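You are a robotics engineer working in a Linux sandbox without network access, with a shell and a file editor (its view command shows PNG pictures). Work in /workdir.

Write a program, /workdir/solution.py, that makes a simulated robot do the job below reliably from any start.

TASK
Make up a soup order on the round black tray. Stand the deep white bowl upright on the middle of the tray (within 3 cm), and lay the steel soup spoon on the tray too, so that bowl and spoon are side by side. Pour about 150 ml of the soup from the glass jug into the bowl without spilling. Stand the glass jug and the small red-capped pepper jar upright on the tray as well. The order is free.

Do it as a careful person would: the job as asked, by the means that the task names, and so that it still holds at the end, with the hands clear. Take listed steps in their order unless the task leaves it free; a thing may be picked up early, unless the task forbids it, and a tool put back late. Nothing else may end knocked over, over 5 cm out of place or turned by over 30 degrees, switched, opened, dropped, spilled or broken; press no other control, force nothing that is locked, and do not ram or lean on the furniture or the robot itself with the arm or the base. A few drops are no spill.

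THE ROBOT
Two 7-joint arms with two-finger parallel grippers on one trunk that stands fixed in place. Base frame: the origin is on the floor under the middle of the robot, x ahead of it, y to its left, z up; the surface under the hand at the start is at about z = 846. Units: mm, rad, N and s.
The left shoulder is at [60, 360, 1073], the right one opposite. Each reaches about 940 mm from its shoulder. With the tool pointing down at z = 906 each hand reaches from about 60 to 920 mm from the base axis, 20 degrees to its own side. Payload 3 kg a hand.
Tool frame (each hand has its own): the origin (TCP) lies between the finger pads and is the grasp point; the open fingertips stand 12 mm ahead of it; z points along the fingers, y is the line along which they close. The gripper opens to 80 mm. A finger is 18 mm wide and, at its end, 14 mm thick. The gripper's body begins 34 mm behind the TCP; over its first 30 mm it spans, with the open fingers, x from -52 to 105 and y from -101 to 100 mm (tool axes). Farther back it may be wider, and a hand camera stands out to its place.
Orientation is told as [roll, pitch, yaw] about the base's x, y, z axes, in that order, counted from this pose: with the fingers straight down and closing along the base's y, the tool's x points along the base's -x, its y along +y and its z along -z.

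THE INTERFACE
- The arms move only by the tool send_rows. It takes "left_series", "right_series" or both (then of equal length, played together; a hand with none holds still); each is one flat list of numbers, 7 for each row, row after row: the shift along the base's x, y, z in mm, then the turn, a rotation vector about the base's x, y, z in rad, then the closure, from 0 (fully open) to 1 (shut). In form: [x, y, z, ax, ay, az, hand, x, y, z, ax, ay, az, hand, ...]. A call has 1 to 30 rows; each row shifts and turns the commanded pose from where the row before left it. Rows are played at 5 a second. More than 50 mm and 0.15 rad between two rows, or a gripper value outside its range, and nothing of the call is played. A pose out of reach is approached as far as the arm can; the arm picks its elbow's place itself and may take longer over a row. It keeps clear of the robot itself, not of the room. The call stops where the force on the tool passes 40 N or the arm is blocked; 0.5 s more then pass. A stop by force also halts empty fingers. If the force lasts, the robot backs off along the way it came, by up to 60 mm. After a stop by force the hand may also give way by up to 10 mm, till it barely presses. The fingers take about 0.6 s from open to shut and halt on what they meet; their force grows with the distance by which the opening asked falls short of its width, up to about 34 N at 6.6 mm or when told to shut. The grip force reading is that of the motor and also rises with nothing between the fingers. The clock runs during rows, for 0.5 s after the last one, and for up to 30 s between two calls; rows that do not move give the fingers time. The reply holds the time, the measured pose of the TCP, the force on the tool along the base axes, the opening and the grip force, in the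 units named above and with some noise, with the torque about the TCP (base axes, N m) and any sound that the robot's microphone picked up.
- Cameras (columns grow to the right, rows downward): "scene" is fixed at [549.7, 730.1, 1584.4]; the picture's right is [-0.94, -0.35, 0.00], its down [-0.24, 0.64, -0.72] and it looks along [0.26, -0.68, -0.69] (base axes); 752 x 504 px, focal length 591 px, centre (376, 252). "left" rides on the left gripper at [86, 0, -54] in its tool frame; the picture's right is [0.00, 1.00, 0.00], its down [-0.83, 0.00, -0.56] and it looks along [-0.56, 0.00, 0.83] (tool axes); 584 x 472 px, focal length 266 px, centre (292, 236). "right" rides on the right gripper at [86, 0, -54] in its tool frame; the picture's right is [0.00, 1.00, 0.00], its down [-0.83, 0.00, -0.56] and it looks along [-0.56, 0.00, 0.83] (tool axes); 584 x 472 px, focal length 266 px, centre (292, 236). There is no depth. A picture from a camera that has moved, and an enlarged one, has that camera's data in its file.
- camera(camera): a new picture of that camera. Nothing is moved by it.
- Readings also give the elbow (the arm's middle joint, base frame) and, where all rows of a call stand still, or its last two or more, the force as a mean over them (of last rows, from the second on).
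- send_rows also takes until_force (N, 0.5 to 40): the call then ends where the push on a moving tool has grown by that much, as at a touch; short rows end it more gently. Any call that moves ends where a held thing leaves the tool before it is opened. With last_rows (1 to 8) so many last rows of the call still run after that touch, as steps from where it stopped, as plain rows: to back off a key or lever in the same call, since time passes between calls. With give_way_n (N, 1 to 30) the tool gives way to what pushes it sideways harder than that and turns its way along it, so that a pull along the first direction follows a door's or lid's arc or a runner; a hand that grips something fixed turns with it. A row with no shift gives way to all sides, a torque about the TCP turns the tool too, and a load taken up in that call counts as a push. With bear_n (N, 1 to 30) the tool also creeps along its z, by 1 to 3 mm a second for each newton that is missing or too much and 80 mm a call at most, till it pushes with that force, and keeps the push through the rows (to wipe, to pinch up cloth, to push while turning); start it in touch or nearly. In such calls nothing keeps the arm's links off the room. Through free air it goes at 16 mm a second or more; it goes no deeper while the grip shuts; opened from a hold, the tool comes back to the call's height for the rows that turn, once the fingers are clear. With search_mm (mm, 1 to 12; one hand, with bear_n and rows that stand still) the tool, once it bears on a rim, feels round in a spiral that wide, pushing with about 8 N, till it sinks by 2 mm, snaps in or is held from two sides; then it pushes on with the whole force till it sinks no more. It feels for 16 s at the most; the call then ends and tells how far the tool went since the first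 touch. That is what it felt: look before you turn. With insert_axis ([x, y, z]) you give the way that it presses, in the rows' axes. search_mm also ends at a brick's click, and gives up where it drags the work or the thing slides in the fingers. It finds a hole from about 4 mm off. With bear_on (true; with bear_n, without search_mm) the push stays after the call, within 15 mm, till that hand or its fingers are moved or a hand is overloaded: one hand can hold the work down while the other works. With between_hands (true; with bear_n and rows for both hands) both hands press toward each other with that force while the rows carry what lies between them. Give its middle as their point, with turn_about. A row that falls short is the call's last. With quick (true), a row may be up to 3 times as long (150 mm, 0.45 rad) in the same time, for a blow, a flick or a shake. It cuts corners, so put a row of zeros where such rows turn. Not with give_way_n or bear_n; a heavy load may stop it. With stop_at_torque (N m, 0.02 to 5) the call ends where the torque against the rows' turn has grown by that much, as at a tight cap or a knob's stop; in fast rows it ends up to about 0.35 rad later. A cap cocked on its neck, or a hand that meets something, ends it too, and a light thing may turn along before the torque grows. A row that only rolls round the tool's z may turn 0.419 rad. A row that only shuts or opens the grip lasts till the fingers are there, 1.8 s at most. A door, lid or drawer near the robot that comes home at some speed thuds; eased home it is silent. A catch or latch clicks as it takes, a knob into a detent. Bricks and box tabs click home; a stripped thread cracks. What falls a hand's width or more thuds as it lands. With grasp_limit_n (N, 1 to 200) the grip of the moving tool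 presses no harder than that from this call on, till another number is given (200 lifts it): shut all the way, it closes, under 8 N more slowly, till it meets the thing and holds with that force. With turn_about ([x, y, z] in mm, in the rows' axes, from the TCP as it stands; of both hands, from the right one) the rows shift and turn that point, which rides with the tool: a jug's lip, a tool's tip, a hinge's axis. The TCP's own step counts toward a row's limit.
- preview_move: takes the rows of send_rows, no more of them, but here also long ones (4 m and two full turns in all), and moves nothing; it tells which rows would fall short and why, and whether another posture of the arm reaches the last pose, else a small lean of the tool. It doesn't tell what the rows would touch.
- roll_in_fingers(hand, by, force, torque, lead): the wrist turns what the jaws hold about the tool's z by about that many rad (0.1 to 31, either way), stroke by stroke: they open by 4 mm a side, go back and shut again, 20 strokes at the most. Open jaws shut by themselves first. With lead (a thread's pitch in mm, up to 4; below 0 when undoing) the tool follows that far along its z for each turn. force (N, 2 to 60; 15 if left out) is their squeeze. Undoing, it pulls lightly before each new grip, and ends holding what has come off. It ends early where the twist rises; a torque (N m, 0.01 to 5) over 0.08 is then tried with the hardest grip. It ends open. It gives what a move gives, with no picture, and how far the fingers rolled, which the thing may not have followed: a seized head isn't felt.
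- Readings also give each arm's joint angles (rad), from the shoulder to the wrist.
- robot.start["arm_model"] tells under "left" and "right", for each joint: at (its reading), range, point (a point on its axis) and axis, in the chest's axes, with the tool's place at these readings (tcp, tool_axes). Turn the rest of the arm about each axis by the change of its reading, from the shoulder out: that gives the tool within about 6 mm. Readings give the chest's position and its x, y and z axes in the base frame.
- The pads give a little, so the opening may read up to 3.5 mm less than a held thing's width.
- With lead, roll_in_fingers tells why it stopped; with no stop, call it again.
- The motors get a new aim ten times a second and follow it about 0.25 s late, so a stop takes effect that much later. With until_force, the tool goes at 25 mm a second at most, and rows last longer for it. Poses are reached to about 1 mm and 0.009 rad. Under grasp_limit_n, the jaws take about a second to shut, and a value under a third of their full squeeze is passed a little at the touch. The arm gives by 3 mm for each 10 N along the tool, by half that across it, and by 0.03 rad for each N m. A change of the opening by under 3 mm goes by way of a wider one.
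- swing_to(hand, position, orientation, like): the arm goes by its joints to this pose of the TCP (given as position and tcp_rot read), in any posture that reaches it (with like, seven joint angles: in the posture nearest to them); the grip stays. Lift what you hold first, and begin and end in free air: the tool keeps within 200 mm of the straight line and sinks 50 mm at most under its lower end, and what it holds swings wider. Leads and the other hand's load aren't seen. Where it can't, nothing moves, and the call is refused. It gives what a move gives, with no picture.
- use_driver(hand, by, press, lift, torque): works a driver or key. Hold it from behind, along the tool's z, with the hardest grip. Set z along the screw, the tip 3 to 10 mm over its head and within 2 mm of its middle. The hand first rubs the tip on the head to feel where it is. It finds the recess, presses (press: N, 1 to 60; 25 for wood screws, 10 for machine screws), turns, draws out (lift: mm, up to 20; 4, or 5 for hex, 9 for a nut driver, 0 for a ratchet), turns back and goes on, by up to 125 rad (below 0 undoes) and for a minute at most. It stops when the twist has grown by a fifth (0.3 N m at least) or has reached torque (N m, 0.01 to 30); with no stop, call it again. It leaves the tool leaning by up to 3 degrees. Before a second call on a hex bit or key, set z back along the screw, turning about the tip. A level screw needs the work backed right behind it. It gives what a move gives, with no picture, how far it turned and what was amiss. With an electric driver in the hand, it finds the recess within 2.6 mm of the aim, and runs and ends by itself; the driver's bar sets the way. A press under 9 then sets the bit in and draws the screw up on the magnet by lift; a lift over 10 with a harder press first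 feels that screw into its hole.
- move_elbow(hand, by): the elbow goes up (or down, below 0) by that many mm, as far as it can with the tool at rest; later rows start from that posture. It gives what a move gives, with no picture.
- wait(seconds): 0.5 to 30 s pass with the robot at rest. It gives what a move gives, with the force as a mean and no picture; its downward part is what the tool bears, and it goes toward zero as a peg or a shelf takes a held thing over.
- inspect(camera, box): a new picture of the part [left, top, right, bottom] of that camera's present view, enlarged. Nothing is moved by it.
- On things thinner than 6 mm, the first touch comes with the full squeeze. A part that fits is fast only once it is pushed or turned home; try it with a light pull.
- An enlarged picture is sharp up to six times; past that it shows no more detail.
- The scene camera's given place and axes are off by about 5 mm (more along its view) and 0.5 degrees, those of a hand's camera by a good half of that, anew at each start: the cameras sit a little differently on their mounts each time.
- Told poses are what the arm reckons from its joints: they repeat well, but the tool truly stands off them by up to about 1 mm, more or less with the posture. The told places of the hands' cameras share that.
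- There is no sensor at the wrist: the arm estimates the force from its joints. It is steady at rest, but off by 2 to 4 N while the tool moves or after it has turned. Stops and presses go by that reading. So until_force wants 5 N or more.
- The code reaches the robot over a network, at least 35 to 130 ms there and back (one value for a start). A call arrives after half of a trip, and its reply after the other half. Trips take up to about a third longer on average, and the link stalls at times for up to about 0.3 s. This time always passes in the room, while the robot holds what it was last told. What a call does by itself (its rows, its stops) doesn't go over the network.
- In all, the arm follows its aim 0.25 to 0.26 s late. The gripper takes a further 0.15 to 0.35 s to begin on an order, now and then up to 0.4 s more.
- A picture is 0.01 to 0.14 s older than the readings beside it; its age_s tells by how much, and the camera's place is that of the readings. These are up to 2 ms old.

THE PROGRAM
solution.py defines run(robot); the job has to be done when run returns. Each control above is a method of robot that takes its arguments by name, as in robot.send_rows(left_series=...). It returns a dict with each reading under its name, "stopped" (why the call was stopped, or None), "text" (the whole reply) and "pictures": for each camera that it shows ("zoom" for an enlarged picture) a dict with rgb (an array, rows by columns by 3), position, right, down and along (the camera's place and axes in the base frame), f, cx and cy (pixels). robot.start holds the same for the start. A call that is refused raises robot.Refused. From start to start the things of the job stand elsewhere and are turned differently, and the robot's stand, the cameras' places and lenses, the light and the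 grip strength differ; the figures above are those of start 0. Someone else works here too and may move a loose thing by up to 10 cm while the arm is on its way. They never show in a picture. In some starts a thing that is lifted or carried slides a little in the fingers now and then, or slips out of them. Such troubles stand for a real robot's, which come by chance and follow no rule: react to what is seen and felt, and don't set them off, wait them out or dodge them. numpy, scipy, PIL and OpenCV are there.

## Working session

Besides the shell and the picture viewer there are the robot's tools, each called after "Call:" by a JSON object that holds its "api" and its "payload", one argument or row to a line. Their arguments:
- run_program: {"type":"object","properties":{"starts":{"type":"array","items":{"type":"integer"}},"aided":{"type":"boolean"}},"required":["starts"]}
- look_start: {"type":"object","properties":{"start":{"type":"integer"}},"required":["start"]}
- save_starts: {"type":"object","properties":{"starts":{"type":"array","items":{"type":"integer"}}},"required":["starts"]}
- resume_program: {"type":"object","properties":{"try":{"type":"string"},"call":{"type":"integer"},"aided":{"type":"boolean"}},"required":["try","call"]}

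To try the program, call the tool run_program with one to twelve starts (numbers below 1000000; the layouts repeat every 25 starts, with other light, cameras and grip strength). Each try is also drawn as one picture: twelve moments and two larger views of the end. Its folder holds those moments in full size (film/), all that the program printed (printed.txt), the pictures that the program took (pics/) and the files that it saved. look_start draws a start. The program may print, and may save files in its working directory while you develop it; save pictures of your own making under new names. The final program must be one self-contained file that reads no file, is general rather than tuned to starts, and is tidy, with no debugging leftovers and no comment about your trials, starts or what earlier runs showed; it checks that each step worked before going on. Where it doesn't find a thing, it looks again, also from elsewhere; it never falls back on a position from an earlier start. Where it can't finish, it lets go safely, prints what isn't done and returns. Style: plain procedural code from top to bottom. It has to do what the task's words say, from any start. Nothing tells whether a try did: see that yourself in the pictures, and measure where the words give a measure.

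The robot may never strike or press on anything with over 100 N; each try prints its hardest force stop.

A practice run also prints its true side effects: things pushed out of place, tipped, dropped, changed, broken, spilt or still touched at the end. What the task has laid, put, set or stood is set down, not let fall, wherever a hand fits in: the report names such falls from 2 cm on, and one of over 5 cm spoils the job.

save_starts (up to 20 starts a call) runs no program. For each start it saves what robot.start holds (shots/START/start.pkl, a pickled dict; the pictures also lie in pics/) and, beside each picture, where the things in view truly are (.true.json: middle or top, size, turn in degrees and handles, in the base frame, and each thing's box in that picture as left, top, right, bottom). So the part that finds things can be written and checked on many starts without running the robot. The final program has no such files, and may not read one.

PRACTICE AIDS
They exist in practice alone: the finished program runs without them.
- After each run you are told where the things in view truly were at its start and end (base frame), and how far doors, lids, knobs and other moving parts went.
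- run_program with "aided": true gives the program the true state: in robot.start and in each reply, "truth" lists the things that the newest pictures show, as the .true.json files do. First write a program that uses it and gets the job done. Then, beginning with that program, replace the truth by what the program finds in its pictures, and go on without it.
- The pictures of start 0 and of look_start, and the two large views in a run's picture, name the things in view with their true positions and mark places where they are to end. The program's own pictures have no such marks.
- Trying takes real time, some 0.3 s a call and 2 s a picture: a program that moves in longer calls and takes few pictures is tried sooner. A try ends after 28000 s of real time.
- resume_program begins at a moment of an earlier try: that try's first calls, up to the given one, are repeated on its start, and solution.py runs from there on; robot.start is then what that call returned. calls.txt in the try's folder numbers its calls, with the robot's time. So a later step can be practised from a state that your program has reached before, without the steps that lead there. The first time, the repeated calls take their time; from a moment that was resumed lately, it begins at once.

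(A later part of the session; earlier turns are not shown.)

```bash
cd /workdir && cat src/c_see.py
```

```text
# ---------------------------------------------------------------- pictures

# Outlines that are matched to edges in the pictures. Round things: heights and radii.
PROFILES = {
    'tray': ([14, 15], [TRAY_RADIUS, TRAY_RADIUS]),
    'bowl': ([0, 12, 30, 62, 66], [52, 62, 73, 82, 82]),
    'jar': ([116, 134.5], [25.5, 25.5]),
}
SPOON_EDGE = [(-97, 2.5, 2), (-92, 8, 2), (-68, 8.5, 4), (-29, 5.2, 11), (15, 3.5, 13), (31, 4.5, 9),
              (38, 12, 9), (53, 19, 10), (73, 18.5, 10), (89, 11, 10.5), (97, 3, 12.5)]
PRESS_EDGE = [(-131, -120, 85), (-131, 120, 85), (-105, 149, 100), (85, 149, 100), (108, 125, 106),
              (108, -125, 106), (85, -149, 100), (-105, -149, 100), (-131, -120, 85)]
HANDLE_PATH = [(36, 0, 122), (48, 0, 120), (59, 0, 112), (60, 0, 67), (46, 0, 53)]
PAD_EDGE = [(7.7, 43, 12), (7.7, 49.5, 12), (7.7, 49.5, -5), (-10.3, 49.5, -5), (-10.3, 43, -5)]

# How the bowl can rest: from and to what distance from the tray's middle, rise, outward slope.
BOWL_RESTS = [(-1, 140, TRAY_FLOOR, 0), (110, 160, 12, -4), (130, 190, 16, -9), (150, 210, 18, 0),
              (180, 225, 17, 19), (190, 240, 13, 15), (210, 270, 9, 11), (230, 9999, 0, 0)]

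# Weights of log red, green and blue under which each thing is brighter than its surroundings.
TINTS = {'tray': (-2, 0, 0), 'pad': (0, -1, 0), 'bowl': (0, 0, 2), 'spoon': (0, 2, 0),
         'press': (1, -1, 0), 'jar': (1, -2, 1), 'jug': (1, 0.5, -1.5), 'handle': (0, 2.2, 2.2),
         'surface': (0, 1, 1)}


def project(view, points):
    x, y, z = np.moveaxis((points - view['eye']) @ view['axes'].T, -1, 0)
    return view['f'] * np.stack([x, y], -1) / np.maximum(z, 1.0)[..., None] + view['centre']


def sample(image, pixels):
    pixels = np.float32(np.clip(pixels, -5, 5000))
    return cv2.remap(image, pixels[..., 0], pixels[..., 1], cv2.INTER_LINEAR)


def blank_out(mask, view, points):
    hull = cv2.convexHull(np.int32(np.clip(project(view, points), -9000, 9000)))
    cv2.fillConvexPoly(mask, hull, 0.0)


def make_view(bot, hand, picture):
    """A picture with its camera's true place and a mask of what the gripper doesn't hide."""
    now, rgb = bot['now'], np.float32(picture['rgb'])
    tool = Rotation.from_euler('xyz', now[hand + '_tcp_rot']).as_matrix() @ TOOL_DOWN
    tcp = picture['position'] - tool @ CAMERA_ON_TOOL
    view = {'eye': picture['position'] + tool @ bot['camera_error'][hand], 'f': picture['f'],
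            'axes': np.array([picture['right'], picture['down'], picture['along']]),
            'centre': np.array([picture['cx'], picture['cy']]) - 0.5, 'tcp': tcp, 'tool': tool,
            'log': np.log(cv2.GaussianBlur(rgb, (0, 0), 0.7) + 0.1 * rgb.mean() + 2),
            'free': np.zeros(rgb.shape[:2], np.float32)}
    view['free'][2:-2, 2:-2] = 1
    half = now[hand + '_gripper_width'] / 2
    hiders = [[(x, side * (half + y), z) for x in (-12, 12)
               for y, z in ((-2, 13), (15, 13), (-2, -7), (8, -36), (32, -36))] for side in (-1, 1)]
    for corners in (*hiders, [(x, y, -34) for x in (-60, 22) for y in (-200, 200)]):
        blank_out(view['free'], view, tcp + corners @ tool.T)
    return view


def look(bot, hand):
    return make_view(bot, hand, call(bot, 'camera', camera=hand)['pictures'][hand])


def enlarge(bot, hand, point, radius):
    """An enlarged view of what lies within the radius of the point."""
    whole = look(bot, hand)
    reach = radius * whole['f'] / max((point - whole['eye']) @ whole['axes'][2], radius)
    size = np.array(whole['free'].shape[::-1])
    middle = np.clip(project(whole, point), 0, size)
    box = np.clip([middle - reach, middle + reach], 0, size).astype(int).ravel().tolist()
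    return make_view(bot, hand, call(bot, 'inspect', camera=hand, box=box)['pictures']['zoom'])


def tinted(view, name):
    if name not in view:
        view[name] = view['log'] @ np.float32(TINTS[name])
    return view[name]


def along_edge(corners, spacing):
    """Points along a broken line, and its direction at each."""
    points, directions = [], []
    for a, b in zip(np.array(corners, float), np.array(corners[1:], float)):
        count = int(np.ceil(length(b - a) / spacing))
        points += [a + (b - a) * (i + 0.5) / count for i in range(count)]
        directions += [unit(b - a)] * count
    return np.array(points), np.array(directions)


def outline(name, eye, world):
    """Points of a thing's outline as seen from eye, and the way out at each, in its own frame."""
    if name in ('spoon', 'press'):
        mirrored = [(x, -y, z) for x, y, z in SPOON_EDGE[::-1]]
        points, along = (along_edge(SPOON_EDGE + mirrored, 6) if name == 'spoon'
                         else along_edge(PRESS_EDGE, 16))
        return points, unit(np.cross([0, 0, 1], along))
    if name == 'jug':
        heights = np.linspace(9, world['level'], 8)
        radii = np.interp(heights, SLICES, BORE)
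    else:
        heights = np.linspace(PROFILES[name][0][0], PROFILES[name][0][-1], 2 if name == 'tray' else 6)
        radii = np.interp(heights, *PROFILES[name])
    lean = Rotation.from_rotvec(world['lean'] * (name == 'bowl'), degrees=True).as_matrix()
    pivot = np.array([0, 0, BOWL_GRIP])
    eye = pivot + (eye - pivot) @ lean
    out = np.c_[heading(np.arange(0, 360, 7.5) + bearing(eye)), np.zeros(48)]
    points = radii[:, None, None] * out + heights[:, None, None] * [0, 0, 1]
    slopes = np.r_[1e3, np.diff(radii) / np.diff(heights), -1e3]
    faces = unit(out - slopes[:, None, None] * [0, 0, 1])
    sight = unit(points - eye)
    below, above = np.sum(faces[:-1] * sight, -1), np.sum(faces[1:] * sight, -1)
    grazing = (np.minimum(below, above) < 0.04) & (np.maximum(below, above) > -0.04)
    normals = faces[:-1] * np.abs(above)[..., None] + faces[1:] * np.abs(below)[..., None]
    return pivot + (points[grazing] - pivot) @ lean.T, across(normals, sight)[grazing] @ lean.T


def contrast(view, name, points, normals, blur):
    """How much brighter it is inside than outside the points (-1 to 1), and which are in view."""
    step = normals * (blur + 1.3 * length(points - view['eye'])[..., None] / view['f'])
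    inside, outside = project(view, points - step), project(view, points + step)
    change = sample(tinted(view, name), inside) - sample(tinted(view, name), outside)
    return change / np.hypot(change, 0.4), sample(view['free'], inside) * sample(view['free'], outside)


def match(name, places, views, blur, world):
    """For each of the nearby places, how well the thing's outline fits the pictures (up to 1)."""
    places = places[:, None] * [1, 1, 1, name == 'spoon']
    total, count = 0.0, 0.0
    for view in views:
        points, normals = outline(name, view['eye'] - places[:, 0, :3].mean(0), world)
        points, normals = placed(points, places), placed(normals, places * [0, 0, 0, 1])
        edge, seen = contrast(view, name, points, normals, blur)
        if name == 'spoon':
            lengthwise, _ = contrast(view, name, points, np.cross([0, 0, 1], normals), blur)
            edge = np.abs(edge) - np.abs(lengthwise) + 0.3 * edge
        total, count = total + (edge * seen).mean(1), count + seen.mean(1)
    return total / np.maximum(count, min(0.6 * len(views), 1.4))


def climb(score, best, steps):
    """Searches ever finer grids round best; score takes the tries and the grid's spacing."""
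    for scale, span in ((1, 4), (0.5, 2), (0.25, 2), (0.1, 2)):
        axes = [np.arange(-span, span + 1) * step * scale if step else [0] for step in steps]
        tries = best + np.stack(np.meshgrid(*axes), -1).reshape(-1, len(steps))
        scores = score(tries, scale * steps[0])
        best = tries[np.argmax(scores)]
    return best, scores.max()


def fit(name, place, views, world, rise=0.0):
    """The best place for the thing within about 15 mm of the given one, and how well it fits."""
    steps = [2.5, 2.5, 0, 1.5] if name == 'spoon' else [3.5, 3.5, rise, 0]
    place, _ = climb(lambda tries, step: match(name, tries, views, step / 2, world), place, steps)
    return place, match(name, place[None], views, 1.0, world)[0]


def camera_error(view):
    """How far a hand's camera sits from its told place, judged by where it sees the finger pads."""
    points, along = along_edge(PAD_EDGE, 1.5)
    normals = unit(np.cross(along, points - CAMERA_ON_TOOL))
    points, normals = (np.vstack([part, part * [1, -1, 1]]) for part in (points, normals))

    def score(errors, blur):
        seen = view['tcp'] + (points - errors[:, None]) @ view['tool'].T
        return contrast(view, 'pad', seen, normals @ view['tool'].T, blur)[0].mean(1)

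    error, quality = climb(score, np.zeros(3), [2, 2, 2])
    return error if quality > 0.4 else np.zeros(3)


def likely_places(name, views, world, area):
    """The few places in the area (x and y ranges) where a round thing roughly fits best."""
    cells = np.stack(np.meshgrid(*[np.arange(-28.0, 29, 8)] * 2, [0], [0]), -1).reshape(-1, 4)
    others, found = loose_solids(world), []
    for x in np.arange(area[0], area[1] + 32, 64):
        for y in np.arange(area[2], area[3] + 32, 64):
            places = cells + [x, y, COUNTER_Z, 0]
            if name in CYLINDERS:
                places[:, 2] = foot_height(world, places[:, :2])
            vacant = gaps(places[:, None, :3] + [0, 0, 30], np.zeros((1, 3)), others) > 0
            scores = match(name, places, views, 6.0, world) * vacant
            found.append((places[np.argmax(scores)], scores.max()))
    found.sort(key=lambda hit: -hit[1])
    return [place for place, _ in found[:4]]


def find_round(name, views, world, area):
    """The place where a round thing fits best, and how well."""
    fits = [fit(name, place, views, world) for place in likely_places(name, views, world, area)]
    return max(fits, key=lambda hit: hit[1])


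def find_bowl(name, views, world, area):
    """Like find_round, but the bowl may rest aslant on the tray's rim. Notes how it leans."""
    world['lean'], fits = np.zeros(3), []
    for place in likely_places(name, views, world, area):
        out = place[:2] - world['tray'][:2]
        for nearest, farthest, rise, slope in BOWL_RESTS:
            if nearest < length(out) < farthest:
                lean = slope * np.r_[heading(bearing(out) + 90), 0]
                start = np.r_[place[:2], COUNTER_Z + rise, 0]
                fits.append((*fit(name, start, views, {**world, 'lean': lean}), lean))
    place, quality, world['lean'] = max(fits, key=lambda hit: hit[1])
    return place, quality


def resting_height(world, spoon):
    """The height of the spoon's foot under its middle, as it lies on counter, tray or rim."""
    along, slopes = np.arange(-97.0, 98, 2), np.arange(-20, 21)[:, None] / 100
    ground = ground_height(world, spoon[:2] + along[:, None] * heading(spoon[3]))
    underside = np.interp(along, [-97, -29, 15, 61, 97], [0, 9, 11, 0, 11])
    return (ground - underside - slopes * along).max(1).min()


def find_spoon(name, views, world, area):
    """Looks for the spoon's edges in a map of the counter, leaving out what other things hide."""
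    cell = 2.0
    x, y = np.meshgrid(np.arange(area[0] - 100, area[1] + 60, cell),
                       np.arange(area[2] - 100, area[3] + 100, cell), indexing='ij')
    feet = np.dstack([x, y, foot_height(world, np.dstack([x, y]))])
    from_tray = length(feet[..., :2] - world['tray'][:2])
    from_front = x - world['press'][0] - COUNTER_FRONT
    plain = (np.abs(from_tray - TRAY_RADIUS) > 10) & ((np.abs(from_front) > 8) | (from_tray < TRAY_FLAT))
    edges, count = np.zeros(x.shape, complex), np.zeros(x.shape)
    round_about = heading(np.arange(15, 360, 30))
    for view in views:
        free = view['free'].copy()
        for solid in np.vstack([fixed_solids(world)[:4], loose_solids(world, name)]):
            rim = solid[:2] + np.sign(round_about) * solid[3:5] + (solid[6] + 3) * round_about
            blank_out(free, view, np.array([[*xy, solid[2] + up * solid[5]]
                                            for xy in rim for up in (-1, 1)]))
        pixels = project(view, feet + [0, 0, 9])
        seen = plain * cv2.erode(sample(free, pixels), np.ones((5, 5)))
        slope = np.dstack(np.gradient(sample(tinted(view, name), pixels))) @ [1, 1j]
        edges += seen * slope ** 2 / (np.abs(slope) ** 2 + 0.12 ** 2)
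        count += seen
    edges = ndimage.gaussian_filter(edges / np.maximum(count, 1.5), 0.7)
    spectrum, found = np.fft.fft2(edges), []
    points, normals = outline(name, None, world)
    for yaw in np.arange(0, 360, 4.0):
        turn, stencil = np.array([0, 0, 0, yaw]), np.zeros(x.shape, complex)
        rows, columns = np.int32(np.round(placed(points, turn)[:, :2] / cell)).T
        stencil[rows, columns] = (placed(normals, turn)[:, :2] @ [1, 1j]) ** 2
        scores = np.fft.ifft2(spectrum * np.fft.fft2(stencil).conj()).real
        scores *= (from_front > 0) & (y > area[2]) | (from_tray < TRAY_RADIUS)
        found.append((np.r_[feet.reshape(-1, 3)[np.argmax(scores)], yaw], scores.max()))
    place, score = max(found, key=lambda hit: hit[1])
    ends = [fit(name, place + [0, 0, 0, flip], views, world) for flip in (0, 180)]
    place, _ = max(ends, key=lambda hit: hit[1])
    place[2] = resting_height(world, place)
    return fit(name, place, views, world)[0], score / len(points)


def handle_scores(jug, view, yaws):
    """For each yaw, how clearly the two edges of the glass handle show there."""
    points, along = along_edge(HANDLE_PATH, 3)
    places = np.c_[np.tile(jug[:3], (len(yaws), 1)), yaws][:, None]
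    points, along = placed(points, places), placed(along, places * [0, 0, 0, 1])
    sight = unit(points - view['eye'])
    sideways, shown = unit(np.cross(along, sight)), length(np.cross(along, sight))
    lines = []
    for offset in np.arange(-6, 6.1, 0.5):
        edge, seen = contrast(view, 'handle', points + offset * sideways, sideways, 0.1)
        lengthwise, _ = contrast(view, 'handle', points + offset * sideways, across(along, sight), 0.1)
        lines.append(np.mean((np.abs(edge) - np.abs(lengthwise)) * seen * shown, 1))
    return np.minimum(lines[:-16], lines[16:]).max(0)


def surface_level(jug, view):
    """The height at which the soup's bright surface meets its darker side, and how clearly."""
    levels = np.arange(12, 100, 0.25)[:, None, None]
    out = np.c_[heading(bearing(view['eye'] - jug[:3]) + np.arange(-40, 41, 2)), np.zeros(41)]
    points = jug[:3] + np.interp(levels, SLICES, BORE) * out + levels * [0, 0, 1]
    scores = np.prod(contrast(view, 'surface', points, np.array([0, 0, -1.0]), 1.2), 0).mean(1)
    scores = ndimage.gaussian_filter1d(scores, 3)
    return levels.flat[np.argmax(scores)], scores.max()
```

```bash
cd /workdir && cat src/d_plan.py src/d_survey.py
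```

```text
# ---------------------------------------------------------------- room for the hand

BLOCKED, IMPOSSIBLE = 1e3, 1e5


def foot_height(world, xy):
    return COUNTER_Z + TRAY_FLOOR * (length(xy - world['tray'][:2]) < TRAY_FLAT)


def ground_height(world, xy):
    return COUNTER_Z + np.interp(length(xy - world['tray'][:2]), [TRAY_FLAT, TRAY_RADIUS - 5, TRAY_RADIUS],
                                 [TRAY_FLOOR, TRAY_RIM, TRAY_RIM], right=0)


def solids_of(name, place):
    """A solid is [x, y, z, half x, half y, half z, radius, radius of its ring]."""
    return np.array([[*placed(np.array([s, 0, (low + high) / 2]), place), 0, 0,
                      (high - low) / 2, radius, 0] for s, radius, low, high in CYLINDERS[name]])


def loose_solids(world, but=None):
    solids = [solids_of(name, world[name]) for name in CYLINDERS if name in world and name != but]
    return np.vstack([np.empty((0, 8)), *solids])


def fixed_solids(world):
    boxes = np.array(FURNITURE, float)
    low, high, corner = boxes[:, 0:6:2], boxes[:, 1:6:2], boxes[:, 6:]
    solids = np.c_[(low + high) / 2 + world['press'][:3], (high - low) / 2 - corner * [1, 1, 0],
                   corner, 0 * corner]
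    rim = [*world['tray'][:3], 0, 0, TRAY_RIM - 3, 7, TRAY_RADIUS - 7]
    return np.vstack([solids, rim])


def hand_parts(opening):
    """A part is [x, y, z in the tool frame, rounding, upright radius, upright half height]."""
    balls = [(0, y, -55, 22) for y in (-75, -45, -15, 15, 45, 75)]
    balls += [(0, y, -82, 31) for y in (-72, -25, 25, 72)]
    balls += [(0, 0, 3, 10), (90, 0, -62, 30), (58, 0, -88, 26), (0, 0, -135, 50), (55, 0, -135, 34)]
    for side in (-1, 1):
        balls += [(0, side * (opening / 2 + out), z, radius)
                  for out, z, radius in ((6, 3, 10), (12, -20, 14))]
        balls += [(0, side * 90, -46, 14), (-36, side * 9, -52, 22), (-36, side * 9, -72, 22)]
    return np.c_[balls, np.zeros((len(balls), 2))]


def load_parts(name, place, grasp):
    solids = solids_of(name, place)
    centres = (solids[:, :3] - grasp[:3]) @ tool_axes(grasp)
    return np.c_[centres, np.zeros(len(solids)), solids[:, 6], solids[:, 5]]


def arm_at(hand, poses):
    """Balls round wrist and forearm with the elbow up, and how far the arm is from its limits."""
    axes, root = tool_axes(poses), shoulder(hand)
    along = axes[:, :, 2]
    wrist = knuckle = poses[:, :3] - 207 * along
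    for _ in range(3):
        out, span = unit(wrist - root), np.clip(length(wrist - root), 100, 718)[:, None]
        up = across(np.array([0, 0, 1.0]), out)
        ahead = (span ** 2 + 327 ** 2 - 393 ** 2) / (2 * span)
        elbow = root + ahead * out + np.sqrt(327 ** 2 - ahead ** 2) * up
        forearm = unit(wrist - elbow - 82 * across(up, unit(wrist - elbow)))
        inward = -across(forearm, along)
        wrist = knuckle + 88 * inward
    rough = poses[:, 5] - bearing(wrist - root)
    twist = SIDE[hand] * (rough + wrapped(bearing(np.einsum('ni,nij->nj', inward, axes)) - rough))
    bend = np.degrees(np.arccos(np.clip(np.sum(forearm * along, 1), -1, 1)))
    span = length(wrist - root)
    margin = np.min([716 - span, span - 300, 2 * (twist + 205), 2 * (115 - twist),
                     2 * (bend - 10)], axis=0)
    bulge = wrist - 30 * forearm + 65 * SIDE[hand] * np.cross(inward, along)
    centres = np.stack([knuckle, wrist, bulge, wrist - 130 * forearm, wrist - 250 * forearm], 1)
    return centres, margin


def gaps(centres, sizes, solids):
    """For each set of centres, the least gap between the parts there and the solids."""
    centres, sizes, solids = (np.asarray(a, np.float32) for a in (centres, sizes, solids))
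    least = np.full(len(centres), 1e3)
    for solid in solids:
        x, y, z = np.moveaxis(np.abs(centres - solid[:3]) - solid[3:6], -1, 0)
        level = np.abs(np.hypot(np.maximum(x, 0), np.maximum(y, 0)) - solid[7])
        level += np.minimum(np.maximum(x, y), 0) - solid[6] - sizes[:, 1]
        z = z - sizes[:, 2]
        gap = np.hypot(np.maximum(level, 0), np.maximum(z, 0)) + np.minimum(np.maximum(level, z), 0)
        least = np.minimum(least, (gap - sizes[:, 0]).min(1))
    return least


def swept(hand, poses, parts):
    """Centres and sizes of all that moves with the hand, and the arm's margin, at each pose."""
    arm, margin = arm_at(hand, poses)
    centres = poses[:, None, :3] + np.einsum('nij,kj->nki', tool_axes(poses), parts[:, :3])
    sizes = np.vstack([parts[:, 3:], [[60, 0, 0]] * arm.shape[1]])
    return np.concatenate([centres, arm], 1), sizes, margin


def pose_costs(hand, poses, parts, world, but=None):
    """How tight each pose is; BLOCKED by a loose thing, IMPOSSIBLE by furniture or reach."""
    centres, sizes, margin = swept(hand, poses, parts)
    loose = gaps(centres, sizes, loose_solids(world, but))
    fixed = gaps(centres, sizes, fixed_solids(world))
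    tight = sum((np.maximum(0, 25 - gap) / 5) ** 2 for gap in (loose, fixed, margin * 0.6 + 5))
    return tight + BLOCKED * (loose < 4) + IMPOSSIBLE * ((fixed < 3) | (margin < 0))


def route(hand, first, last, parts, world, load=None):
    """Two poses to pass between first and last, and the way's cost.

    A load is kept at one height and away from the counter's edge.
    """
    random = np.random.default_rng(0)
    best = np.array([[*(first + share * (last - first))[:3], share] for share in (0.33, 0.67)])
    lowest = [min(first[0], last[0]) - (15 if load else 100), -np.inf, min(first[2], last[2]), 0]
    for spread in (1.0, 1.0, 0.6, 0.3, 0.15):
        tries = best + spread * random.normal(size=(36, 2, 4)) * [80, 80, 0 if load else 70, 0.4]
        tries[0] = best
        tries = np.clip(tries, lowest, [np.inf, np.inf, np.inf, 1])
        corners = np.tile([first, first, first, last], (len(tries), 1, 1))
        corners[:, 1:3] += tries[..., 3:] * (last - first)
        corners[:, 1:3, :3] = tries[..., :3]
        poses = np.linspace(corners[:, :-1], corners[:, 1:], 12, axis=2)
        costs = pose_costs(hand, poses.reshape(-1, 6), parts, world, load).reshape(len(tries), 3, -1)
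        if load:
            brink = np.maximum(0, world['press'][0] + COUNTER_FRONT + 50 - poses[..., 0])
            costs += brink / 2 * (length(poses[..., :2] - world['tray'][:2]) > TRAY_FLAT)
        legs = length(np.diff(corners, axis=1) * [1, 1, 1, 2, 2, 2])
        total = costs.max((1, 2)) + np.sum(legs * (1 + costs.mean(2) / 5), 1) / 60
        choice = np.argmin(total)
        best = tries[choice]
    return list(corners[choice, 1:3]), costs[choice].max() + legs[choice].sum() / 60


def travel(bot, world, hand, pose):
    """Takes the empty hand to the pose, round whatever stands in its way."""
    between, cost = route(hand, bot['aim'][hand], pose, hand_parts(bot['opening'][hand]), world)
    return cost < BLOCKED and move(bot, hand, *between, pose)


def go_home(bot, world, hand):
    parts = hand_parts(bot['opening'][hand])
    for _ in range(3):
        between, _ = route(hand, bot['aim'][hand], HOME[hand], parts, world)
        if move(bot, hand, *between, HOME[hand]):
            break
        move(bot, hand, shifted(bot['aim'][hand], [0, 0, 40]), step=10.0)
    if np.abs(np.subtract(bot['now'][hand + '_joint angles'], HOME_JOINTS)).max() > 0.5:
        swing(bot, hand, HOME[hand], HOME_JOINTS)


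# ---------------------------------------------------------------- planning a transfer

def grasps_of(name):
    """TCP poses in the thing's own frame, and how much less each is to be trusted."""
    if name == 'spoon':
        table = [((s, 0, 15 + abs(pitch) / 12 + abs(roll) / 2, roll, pitch, yaw),
                  ((s - 8) / 7) ** 2 + abs(pitch) / 5 + abs(roll))
                 for s in (20, 8, -4, -16) for yaw in (0, 180)
                 for pitch in (0, -15, 15, 28) for roll in (0, -8, 8)]
    elif name == 'bowl':
        table = []
        for roll in (20, -20, 30, -30):
            for pitch in (0, -15, 15):
                closing = tool_axes(np.array([0, 0, 0, roll, pitch, 0.0]))[:2, 1]
                table.append(((*(-71 * np.sign(roll) * unit(closing)), BOWL_GRIP, roll, pitch, 0),
                              abs(roll) - 20 + abs(pitch) / 3))
    elif name == 'jug':
        table = [((0, 0, 133, 0, pitch, half + skew), (skew / 15) ** 2 + abs(pitch) / 3)
                 for half in (0, 180) for skew in (0, -20, 20, -40, 40) for pitch in (0, -15, 15)]
    else:
        table = [((0, 0, 124, 0, pitch, 0), (pitch / 20) ** 2)
                 for pitch in (0, -20, 20, -35, 35, -50, 50, -62, 62)]
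        table += [((8 * np.sign(pitch), 0, 124, 0, pitch, 0), 40) for pitch in (-50, 50, -62, 62)]
    return np.array([pose for pose, _ in table], float), np.array([cost for _, cost in table])


def stances(hand, name, places, world):
    """Every way of gripping the thing at the places: which place, TCP poses and their costs."""
    grasps, _ = grasps_of(name)
    turns = np.arange(-270, 271, 15) if name in ('bowl', 'jar') else np.array([-360, 0, 360])
    which = np.repeat(np.arange(len(places)), len(turns))
    turned = np.array(places)[which]
    turned[:, 3] = wrapped(turned[:, 3]) + np.tile(turns, len(places))
    poses = np.tile(grasps, (len(turned), 1, 1))
    poses[..., :3] = placed(grasps, turned[:, None])
    poses[..., 5] += turned[:, None, 3]
    flat, parts = poses.reshape(-1, 6), hand_parts(OPENING[name])
    costs = np.maximum(pose_costs(hand, flat, parts, world, name),
                       pose_costs(hand, backed(flat, STAND_OFF), parts, world, name))
    return which, poses, costs.reshape(poses.shape[:2])


def add_approach(bot, world, plan):
    """Gives the plan the way to its pick, and tells whether the arm can do all of it."""
    hand, ready = plan['hand'], backed(plan['pick'], STAND_OFF)
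    between, cost = route(hand, bot['aim'][hand], ready, hand_parts(OPENING[plan['name']]), world)
    plan['approach'] = [*between, ready]
    whole = [*plan['approach'], plan['pick'], *plan['carry'], plan['put'], backed(plan['put'], STAND_OFF)]
    return (cost < BLOCKED or plan['cost'] >= BLOCKED) and in_reach(bot, hand, whole)


def plan_transfer(bot, world, name, goals):
    """The best way to bring a thing to one of the goals (place, cost); None where none is in reach."""
    plans = []
    for hand in SIDE if goals else ():
        _, picks, pick_costs = stances(hand, name, [world[name]], world)
        which, puts, put_costs = stances(hand, name, [place for place, _ in goals], world)
        put_costs += np.array([cost for _, cost in goals])[which, None]
        for failed in bot['failed_grips']:
            pick_costs += 15 * (length(picks - failed) < 14)
        for g, trust in enumerate(grasps_of(name)[1]):
            costs = (trust + pick_costs[:, None, g] + put_costs[None, :, g]
                     + np.abs(picks[:, None, g, 5] - puts[None, :, g, 5]) / 40
                     + np.abs(picks[:, None, g, 5]) / 90)
            for i in np.argsort(costs.min(1))[:3:2]:
                j = np.argmin(costs[i])
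                plans.append({'name': name, 'hand': hand, 'pick': picks[i, g], 'put': puts[j, g],
                              'goal': goals[which[j]][0], 'cost': costs[i, j]})
    routed = []
    for plan in sorted(plans, key=lambda plan: plan['cost'])[:14]:
        best = min([IMPOSSIBLE] + [other['cost'] for other in routed])
        if plan['cost'] + 20 > best:
            break
        hand, pick, put = plan['hand'], plan['pick'], plan['put']
        parts = np.vstack([hand_parts(HELD_WIDTH[name][1]), load_parts(name, world[name], pick)])
        height = COUNTER_Z + CARRY_HEIGHT[name]
        aside = np.array([(x, y, height - world[name][2]) for x in (0, -14, 14) for y in (0, -14, 14)])
        lifts = shifted(np.tile(pick, (len(aside), 1)), aside)
        lifted = lifts[np.argmin(pose_costs(hand, lifts, parts, world, name) + length(aside) / 2)]
        arrived = shifted(put, [0, 0, height - plan['goal'][2]])
        between, cost = route(hand, lifted, arrived, parts, world, name)
        plan.update(carry=[lifted, *between, arrived], parts=parts, cost=plan['cost'] + cost)
        if plan['cost'] < best and add_approach(bot, world, plan):
            routed.append(plan)
    return min(routed, key=lambda plan: plan['cost'], default=None)


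def plan_drag(bot, world):
    """A way to draw the spoon into the open, or to lay it flat, with the fingertips; or None."""
    head, tail = placed(np.array([(SPOON_HEAD, 0, 0), (-90, 0, 0)]), world['spoon'])[:, :2]
    solids = np.vstack([fixed_solids(world), loose_solids(world, 'spoon')])
    touches = np.array([(*head, ground_height(world, head) + 14, 0, pitch, turn)
                        for pitch in (0, -15, 15, -30, 30) for turn in range(-200, 201, 20)])
    plans = []
    for hand, angle, distance in itertools.product(SIDE, range(0, 360, 20), (60, 100, 140)):
        pulls = np.linspace(np.zeros(6), np.r_[distance * heading(angle), 0, 0, 0, 0], 8)
        line = head + pulls[:, :2]
        from_rim = np.abs(length(line - world['tray'][:2]) - TRAY_RADIUS)
        yaw = bearing(line[-1] - tail)
        goal = np.r_[line[-1] - SPOON_HEAD * heading(yaw), COUNTER_Z, yaw]
        if (from_rim[1:].min() < min(from_rim[0] + 2, 35)
                or min(goal[0], line[-1, 0]) < world['press'][0] + COUNTER_FRONT + 30):
            continue
        ways = shifted(touches[:, None] + pulls, [0, 0, 12]).reshape(-1, 6)
        costs = pose_costs(hand, ways, hand_parts(16), world, 'spoon').reshape(len(touches), -1).max(1)
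        costs += np.abs(touches[:, 4]) / 2 + np.abs(touches[:, 5]) / 30
        costs += 60 * (heading(angle) @ unit(head - tail)) ** 2 * bot['spoon_on_edge']
        touch, room = touches[np.argmin(costs)], gaps(goal[None, None, :3], np.zeros((1, 3)), solids)[0]
        plans.append({'name': 'spoon', 'hand': hand, 'pick': touch, 'carry': [], 'put': touch + pulls[-1],
                      'goal': goal, 'cost': costs.min() + max(0, 70 - room) + distance / 10})
    plans = sorted((plan for plan in plans if plan['cost'] < BLOCKED), key=lambda plan: plan['cost'])
    return next((plan for plan in plans[:12] if add_approach(bot, world, plan)), None)


def pouring_bearing(jug):
    """The way the right hand best points when it takes the jug from the side."""
    return bearing(jug[:3] - shoulder('right')) + 30


def tray_goals(world, name):
    """Places on the tray with their costs: bowl in the middle, spoon right of it, the rest left."""
    middle = np.r_[world['tray'][:2], COUNTER_Z + TRAY_FLOOR, 0]
    if name == 'bowl':
        return [(middle + [8, -6, 0, 0], 0)]
    if name == 'spoon':
        return [(middle + [*(123 * heading(off - 90)), 0, off + flip], abs(off) / 3 + flip / 60)
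                for off in (0, -15, 15, -30, 30) for flip in (0, 180)]
    if name == 'jar':
        angle = min(78, pouring_bearing(middle + [*(128 * heading(148)), 0, 0]) + 36)
        return [(middle + [*(128 * heading(angle + off)), 0, 0], cost)
                for off, cost in ((0, 0), (-12, 4), (8, 6))]
    goals = []
    for radius, angle in ((128, 148), (135, 148), (135, 138)):
        jug = middle + [*(radius * heading(angle)), 0, 0]
        goals += [(jug + [0, 0, 0, pouring_bearing(jug) + off],
                   abs(off) / 2 + 1.5 * (radius - 128) + (148 - angle) / 2) for off in (0, -12, 12)]
    return goals


def sweep_of(plan):
    way = [backed(plan['pick'], STAND_OFF), plan['pick'], *plan['carry'], plan['put']]
    return swept(plan['hand'], in_steps(way, 25.0, 12.0), plan['parts'])[:2]


def counter_goals(world, name, sweep):
    """Free places on the counter that both hands reach, out of the way of the sweep if given."""
    solids = np.vstack([fixed_solids(world), loose_solids(world, name)])
    goals = []
    for x in world['press'][0] + COUNTER_FRONT + np.arange(55, 380, 35):
        for y in world['tray'][1] + np.arange(200, 800, 35):
            for turn in (0,) if name in ('bowl', 'jar') else (0, -60, 60, 180):
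                place = np.array([x, y, COUNTER_Z, world[name][3] + turn])
                own = solids_of(name, place)
                room = gaps(own[None, :, :3], own[:, [7, 6, 5]], solids)[0]
                if sweep:
                    room = min(room, gaps(*sweep, own).min())
                away = length(place[:2] - world[name][:2])
                if room > 15 and away > 40 and own[:, 0].min() > world['press'][0] + COUNTER_FRONT:
                    central = length(place[:2] - [620, 0]) / (40 if sweep else 8)
                    goals.append((place, max(0, 60 - room) / 3 + away / 30 + central + abs(turn) / 60))
    return sorted(goals, key=lambda goal: goal[1])[:16]


def next_plan(bot, world, wanted):
    """A transfer to the tray, or else a move that brings a thing in reach or clears its way."""
    if bot['spoon_on_edge'] and 'spoon' in wanted:
        return plan_drag(bot, world)
    waits_for = {'bowl': 'spoon', 'jar': 'bowl'}
    if bot['clearing_for'] in wanted:
        wanted = [bot['clearing_for']]
    bot['clearing_for'], blocked = None, []
    for name in [name for name in wanted if waits_for.get(name) not in wanted]:
        plan = (plan_transfer(bot, world, name, tray_goals(world, name))
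                or plan_transfer(bot, world, name, counter_goals(world, name, None))
                or name == 'spoon' and plan_drag(bot, world))
        if plan and plan['cost'] < BLOCKED:
            return plan
        blocked += [plan] if plan else []
    for plan in blocked:
        bot['clearing_for'] = plan['name']
        for _ in range(3):
            sweep = sweep_of(plan)
            others = [other for other in CYLINDERS if other in world and other != plan['name']]
            name = min(others, key=lambda other: gaps(*sweep, solids_of(other, world[other])).min())
            plan = plan_transfer(bot, world, name, counter_goals(world, name, sweep))
            if not plan:
                break
            if plan['cost'] < BLOCKED:
                return plan
    return plan_drag(bot, world) if 'spoon' in wanted else None


# ---------------------------------------------------------------- surveying

# The least fit at which each thing counts as seen in a survey, and from close by.
SURE = {'tray': 0.45, 'press': 0.25, 'bowl': 0.55, 'jar': 0.5, 'jug': 0.42, 'spoon': 0.25}
SURE_CLOSE_BY = {'bowl': 0.42, 'jar': 0.3, 'jug': 0.4, 'spoon': 0.34, 'surface': 0.4}

# Where the hands pass over the counter, ahead and left of the tray's middle; one row a survey.
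PASSES = [(-40, -60), (-110, 40), (0, -130)]


def find_things(world, views, names):
    """Adds to the world those of the named things that it lacks and the views show."""
    for name in [name for name in names if name not in world]:
        area = (500, 900, -800, 500)
        if name != 'tray':
            area = np.repeat(world['tray'][:2], 2) + [-150, 390, -120, 800]
        finder = {'spoon': find_spoon, 'bowl': find_bowl}.get(name, find_round)
        place, quality = finder(name, views, world, area)
        if quality > SURE[name]:
            world[name] = place
        elif name not in CYLINDERS:
            break


def pass_over(bot, x, y):
    """Pictures from both hands as they move leftward over the counter, side by side."""
    views = []
    for along in (y, y + 220):
        move_hands(bot, {'right': [np.array([x, min(along, 60), 1160, 0, 0, 0])],
                         'left': [np.array([x, max(along + 440, -60), 1160, 0, 0, 0])]})
        views += [look(bot, hand) for hand in SIDE]
    return views


def find_handle(bot, world):
    """Gives the jug the yaw of its handle, from enlarged pictures. False where none shows it."""
    jug, yaws, views = world['jug'], np.arange(-180.0, 180, 2), []
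    hand = 'left' if jug[1] > 0 else 'right'
    x, clear = min(jug[0] + 40, world['tray'][0] + 20), False
    for ahead, aside in ((0, 120), (0, 0), (0, -120), (-70, -60), (-70, 60), (-70, 180)):
        if travel(bot, world, hand, np.array([x + ahead, jug[1] + SIDE[hand] * aside, 1100, 0, 10, 0])):
            views.append(enlarge(bot, hand, jug[:3] + [0, 0, JUG_HEIGHT / 2], 95))
        if len(views) >= 3:
            jug, quality = fit('jug', jug, views, world)
            scores = np.mean([np.log(handle_scores(jug, view, yaws).clip(0.01)) for view in views], 0)
            jug[3] = yaws[np.argmax(scores)]
            lead = scores.max() - scores[np.abs(wrapped(yaws - jug[3])) > 22].max()
            clear = quality > SURE_CLOSE_BY['jug'] and lead * len(views) > 1.2
            if clear:
                world['jug'] = jug
                break
    go_home(bot, world, hand)
    return clear


def survey(bot, world):
    """Finds all loose things anew, and looks again from elsewhere for any that doesn't show."""
    before = {name: world.pop(name) for name in ('tray', *CYLINDERS) if name in world}
    bot['opening'] = dict.fromkeys(SIDE, FULL_OPEN)
    for offset in np.roll(PASSES, -(len(bot['failed_grips']) // 2), axis=0):
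        middle = world.get('tray', before.get('tray', shoulder('right') + [600, 0, 0]))
        seeking_jug = 'jug' not in world
        find_things(world, pass_over(bot, *(middle[:2] + offset)), SURE)
        move_hands(bot, {hand: [HOME[hand]] for hand in SIDE})
        if seeking_jug and 'jug' in world:
            if 'jug' in before and length(before['jug'][:2] - world['jug'][:2]) < 8:
                world['jug'][3] = before['jug'][3]
            elif not find_handle(bot, world):
                del world['jug']
        if all(name in world for name in SURE):
            break


def read_level(bot, world):
    """Measures how high the soup stands in the jug, from the side. False where it can't be seen."""
    jug, quality = world['jug'], 0.0
    for aside, height in ((130, 1000), (150, 1040), (170, 1080)):
        if travel(bot, world, 'left', np.array([jug[0] - 20, jug[1] + aside, height, 0, -35, -80])):
            level, quality = surface_level(jug, enlarge(bot, 'left', jug[:3] + [0, 0, 50], 65))
            if quality > SURE_CLOSE_BY['surface']:
                world['level'] = level
                break
    go_home(bot, world, 'left')
    return quality > SURE_CLOSE_BY['surface']
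```

```bash
cd /workdir && cat src/e_act.py
```

```text
# ---------------------------------------------------------------- moving things

def line_up(bot, world, hand, name, grasp, stand_off):
    """Corrects the grasp by what the hand sees close by; None where the thing is no longer there."""
    planned = world[name]
    for corrected in range(4):
        view = look(bot, hand)
        seen, quality = fit(name, world[name], [view], world)
        if quality < SURE_CLOSE_BY[name] or length(seen[:2] - planned[:2]) > 15:
            break
        # The more level the view, the less it tells of the distance.
        sight = unit(grasp[:3] - view['eye'])[:2]
        seen[:2] -= sight * (sight @ (seen - planned)[:2])
        in_line = corrected and length(seen[:2] - world[name][:2]) < 3
        grasp, world[name] = moved_with(grasp, world[name], seen), seen
        if in_line:
            return grasp
        move(bot, hand, backed(grasp, stand_off - 8), step=5.0)
    print(f'The {name} is not where it was.')
    return None


def take(bot, hand, name, grasp, stand_off):
    """Goes in along the fingers and grips. Where nothing is held then, it backs out again."""
    move(bot, hand, backed(grasp, stand_off - 12), grasp, step=5.0, until_force=9)
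    if length(bot['aim'][hand][:3] - grasp[:3]) < 4:
        set_fingers(bot, hand, 0.0)
        bot['spoon_on_edge'] = name == 'spoon' and holds(bot, hand, 'spoon on edge')
        if holds(bot, hand, name) and not bot['spoon_on_edge']:
            return True
        set_fingers(bot, hand, OPENING[name])
    print(f'The grip on the {name} failed.')
    move(bot, hand, backed(grasp, stand_off), step=12.0)
    return False


def set_down(bot, hand, height):
    """Lowers the load until it bears, which should be with the TCP at about that height."""
    below = bot['aim'][hand].copy()
    below[2] = height - 12
    move(bot, hand, below, step=2.4, until_force=6.5)


def let_go(bot, hand, name, stand_off):
    set_fingers(bot, hand, OPENING[name])
    move(bot, hand, backed(bot['aim'][hand], stand_off), step=10.0)


def carry(bot, world, plan, corners):
    """Takes the load along the corners; higher at the tray's rim, as it may have slid down."""
    way = in_steps(corners, 15.0, 5.0)
    feet = np.array([moved_with(world[plan['name']], plan['pick'], pose) for pose in way])
    way[1:, 2] += np.interp(length(feet[1:, :2] - world['tray'][:2]) - TRAY_RADIUS, [60, 100], [13, 0])
    return move(bot, plan['hand'], *way[1:]) and holds(bot, plan['hand'], plan['name'])


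def transfer(bot, world, plan):
    """Carries out a planned transfer, and tells whether the thing arrived in the hand."""
    name, hand, lifted = plan['name'], plan['hand'], plan['carry'][0]
    bot['opening'][hand] = OPENING[name]
    if not move(bot, hand, *plan['approach']):
        return False
    pick = line_up(bot, world, hand, name, plan['pick'], STAND_OFF)
    if pick is None or not take(bot, hand, name, pick, STAND_OFF):
        return False
    arrived = (move(bot, hand, shifted(pick, [0, 0, 3]), lifted, step=8.0) and holds(bot, hand, name)
               and carry(bot, world, plan, plan['carry']))
    if arrived and name == 'bowl':
        # Pinched by its rim, the bowl may have swung aside.
        world['lean'] = np.zeros(3)
        seen, quality = fit(name, moved_with(world[name], pick, bot['aim'][hand]), [look(bot, hand)],
                            world, rise=2)
        if quality > SURE[name]:
            move(bot, hand, shifted(bot['aim'][hand], (plan['goal'] - seen)[:3] * [1, 1, 0]), step=8.0)
    if not arrived:
        print(f'The {name} did not arrive.')
        if holds(bot, hand, name):
            between, _ = route(hand, bot['aim'][hand], lifted, plan['parts'], world, name)
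            carry(bot, world, plan, [bot['aim'][hand], *between, lifted])
    if holds(bot, hand, name):
        set_down(bot, hand, (plan['put'] if arrived else pick)[2])
    world[name] = moved_with(world[name], pick, bot['aim'][hand])
    world[name][2] = foot_height(world, world[name][:2])
    let_go(bot, hand, name, STAND_OFF)
    return arrived


def drag(bot, plan):
    """Sets the shut fingertips on the spoon's head and draws it along."""
    hand, drawn, bot['spoon_on_edge'] = plan['hand'], False, False
    set_fingers(bot, hand, 0.0)
    if move(bot, hand, *plan['approach']) and move(bot, hand, shifted(plan['pick'], [0, 0, 43]), step=8.0):
        set_down(bot, hand, plan['pick'][2])
        drawn = move(bot, hand, bot['aim'][hand] + plan['put'] - plan['pick'], step=5.0, bear_n=5)
    move(bot, hand, backed(bot['aim'][hand], STAND_OFF), step=10.0)
    set_fingers(bot, hand, FULL_OPEN)
    return drawn


# ---------------------------------------------------------------- pouring

def soup_volume(level):
    return np.interp(level, SLICES + 0.25, VOLUMES)


def tilt_that_keeps(volume):
    """The tilt at which so many ml stay in the jug; the soup stands a little over the lip."""
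    tilts = np.arange(89.5, 30, -0.5)[:, None]
    chord = np.clip((BORE[-1] - (JUG_HEIGHT - SLICES) / np.tan(np.radians(tilts))) / BORE, -1, 1)
    kept = np.sum(BORE ** 2 * (np.arccos(chord) - chord * np.sqrt(1 - chord ** 2)), 1) * 0.5 / 1000
    return np.interp(volume, kept, tilts[:, 0]) + 2.9


def side_grasp(jug, towards):
    return np.r_[jug[:2] - 2 * heading(towards), jug[2] + NECK, 90, 90, towards - 90]


def over_bowl(bowl, grasp, tilt):
    """The side grasp, rolled by tilt, with the jug's lip just short of the bowl's middle."""
    lip = heading(tilt) @ [LIP_RADIUS, JUG_HEIGHT - NECK]
    return np.r_[bowl[:2] - (20 + lip) * heading(grasp[5]) - 2 * heading(grasp[5] + 90),
                 bowl[2] + POUR_HEIGHT, grasp[3:] + [0, tilt, 0]]


def pouring_way(world, grasp, tilt):
    """From the grasp to that tilt; the jug is held higher while its foot passes the bowl's rim."""
    return [shifted(grasp, [0, 0, POUR_HEIGHT - NECK + 10]),
            *(shifted(over_bowl(world['bowl'], grasp, t), [0, 0, higher])
              for t, higher in ((20, 14), (40, 8), (tilt, 0)))]


def pouring_grasps(world, tilt):
    """The side grasps that leave room to bring the jug over the bowl and tip it, the best first."""
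    jug, found = world['jug'], []
    solids = np.vstack([fixed_solids(world), loose_solids(world, 'jug')])
    for off in range(-12, 25, 6):
        towards = pouring_bearing(jug) + off
        grasp = side_grasp(jug, towards)
        centres = (placed(JUG_BALLS, jug) - grasp[:3]) @ tool_axes(grasp)
        parts = np.vstack([hand_parts(FULL_OPEN), np.c_[centres, JUG_BALLS[:, 3:] * [1, 0, 0]]])
        way = in_steps([grasp, *pouring_way(world, grasp, tilt)], 15.0, 8.0)
        room = gaps(*swept('right', way, parts)[:2], solids).min()
        askew = abs(wrapped(jug[3] - towards))
        if room > 0 and askew < 40:
            found.append((grasp, abs(off) + askew ** 2 / 20 + 4 * max(0, 12 - room)))
    return [grasp for grasp, _ in sorted(found, key=lambda option: option[1])]


def tip_and_return(bot, world, grasp, tilt):
    """Tips the held jug over the bowl and stands it back. True where it reached the tilt."""
    brimming, back, tipped = tilt_that_keeps(soup_volume(world['level'])) - 6, [], False
    for pose in [shifted(grasp, [0, 0, 25]), *pouring_way(world, grasp, brimming)]:
        if not (move(bot, 'right', pose, step=8.0, turn=3.0) and holds(bot, 'right', 'jug by its neck')):
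            print('The jug did not arrive over the bowl.')
            break
        back.insert(0, pose)
    else:
        tipped = move(bot, 'right', over_bowl(world['bowl'], grasp, tilt), turn=0.35)
        call(bot, 'wait', seconds=4)
    if holds(bot, 'right', 'jug') and back:
        # Where the jug has slid in the fingers, its foot needs more room.
        higher = [0, 0, 0 if holds(bot, 'right', 'jug by its neck') else 20]
        move(bot, 'right', *shifted([bot['aim']['right'], *back], higher), step=12.0, turn=3.0)
    if holds(bot, 'right', 'jug'):
        set_down(bot, 'right', grasp[2])
    let_go(bot, 'right', 'jug', SIDE_STAND_OFF)
    return tipped


def pour(bot, world, tilt):
    """Takes the jug by its neck from the side and pours. True where it reached the tilt."""
    tipped = False
    for grasp in pouring_grasps(world, tilt)[:3]:
        ready = backed(grasp, SIDE_STAND_OFF)
        high = shifted(ready, [0, 0, 150])
        if (swing(bot, 'right', high, POUR_JOINTS)
                and in_reach(bot, 'right', [ready, grasp, *pouring_way(world, grasp, tilt)])):
            if move(bot, 'right', ready, step=25.0):
                grasp = line_up(bot, world, 'right', 'jug', grasp, SIDE_STAND_OFF)
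                tipped = (grasp is not None and take(bot, 'right', 'jug', grasp, SIDE_STAND_OFF)
                          and tip_and_return(bot, world, grasp, tilt))
            move(bot, 'right', high, step=25.0)
            break
    swing(bot, 'right', HOME['right'], HOME_JOINTS)
    return tipped


# ---------------------------------------------------------------- the job

def misplaced(world):
    """The things that are seen but not yet where they belong on the tray."""
    wanted = []
    for name in [name for name in CYLINDERS if name in world]:
        here = solids_of(name, world[name])[:, :2]
        off = min(length(here - solids_of(name, goal)[:, :2]).max() for goal, _ in tray_goals(world, name))
        if off > LEEWAY[name]:
            wanted.append(name)
    return wanted


def make_up_order(bot, world):
    """Takes one step after another, each chosen and checked by a new survey."""
    full, tipped, extra_tilt = None, False, 0.0
    survey(bot, world)
    for _ in range(MOST_STEPS):
        # An unseen spoon is in nobody's way; any other unseen thing might be.
        if any(name not in world for name in SURE if name != 'spoon'):
            break
        wanted = misplaced(world)
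        if wanted:
            plan = next_plan(bot, world, wanted)
            if not plan:
                break
            arrived = transfer(bot, world, plan) if plan['carry'] else drag(bot, plan)
            bot['failed_grips'] = [] if arrived else bot['failed_grips'] + [plan['pick']]
            go_home(bot, world, plan['hand'])
            del world[plan['name']]
        else:
            if not read_level(bot, world):
                break
            left = soup_volume(world['level'])
            full = full or left
            world['poured'] = full - left
            if world['poured'] > PORTION_ML - 14:
                break
            tilt = tilt_that_keeps(full - PORTION_ML)
            if tipped:
                extra_tilt += min(0.7 * (tilt - tilt_that_keeps(left)), 1.5)
            tipped = pour(bot, world, tilt + extra_tilt)
            if tipped:
                world['level'] = np.interp(full - PORTION_ML, VOLUMES, SLICES)
        survey(bot, world)


def run(robot):
    start = robot.start
    bot = {'robot': robot, 'now': dict(start), 'failed_grips': [], 'clearing_for': None,
           'spoon_on_edge': False,
           'opening': dict.fromkeys(SIDE, FULL_OPEN), 'camera_error': dict.fromkeys(SIDE, np.zeros(3)),
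           'aim': {hand: np.r_[start[hand + '_position'], np.degrees(start[hand + '_tcp_rot'])]
                   for hand in SIDE}}
    for hand in SIDE:
        bot['camera_error'][hand] = camera_error(make_view(bot, hand, start['pictures'][hand]))
    world = {'level': 0.44 * JUG_HEIGHT, 'lean': np.zeros(3), 'poured': 0.0}
    find_things(world, [make_view(bot, hand, start['pictures'][hand]) for hand in SIDE], ['tray'])
    try:
        make_up_order(bot, world)
    except robot.Refused as refusal:
        print('The robot refused a move:', refusal)
        for hand in [hand for hand in SIDE if bot['opening'][hand] == 0]:
            set_down(bot, hand, COUNTER_Z + 20)
            let_go(bot, hand, 'jug', STAND_OFF)

    undone = [f'the {name} was not found' for name in SURE if name not in world]
    undone += [f'the {name} is not in its place on the tray' for name in misplaced(world)]
    if abs(world['poured'] - PORTION_ML) > 25:
        undone.append('the portion is not right')
    print(f"Poured: {world['poured']:.0f} ml.")
    print('Not done: ' + '; '.join(undone) + '.' if undone else 'The order is made up.')
```

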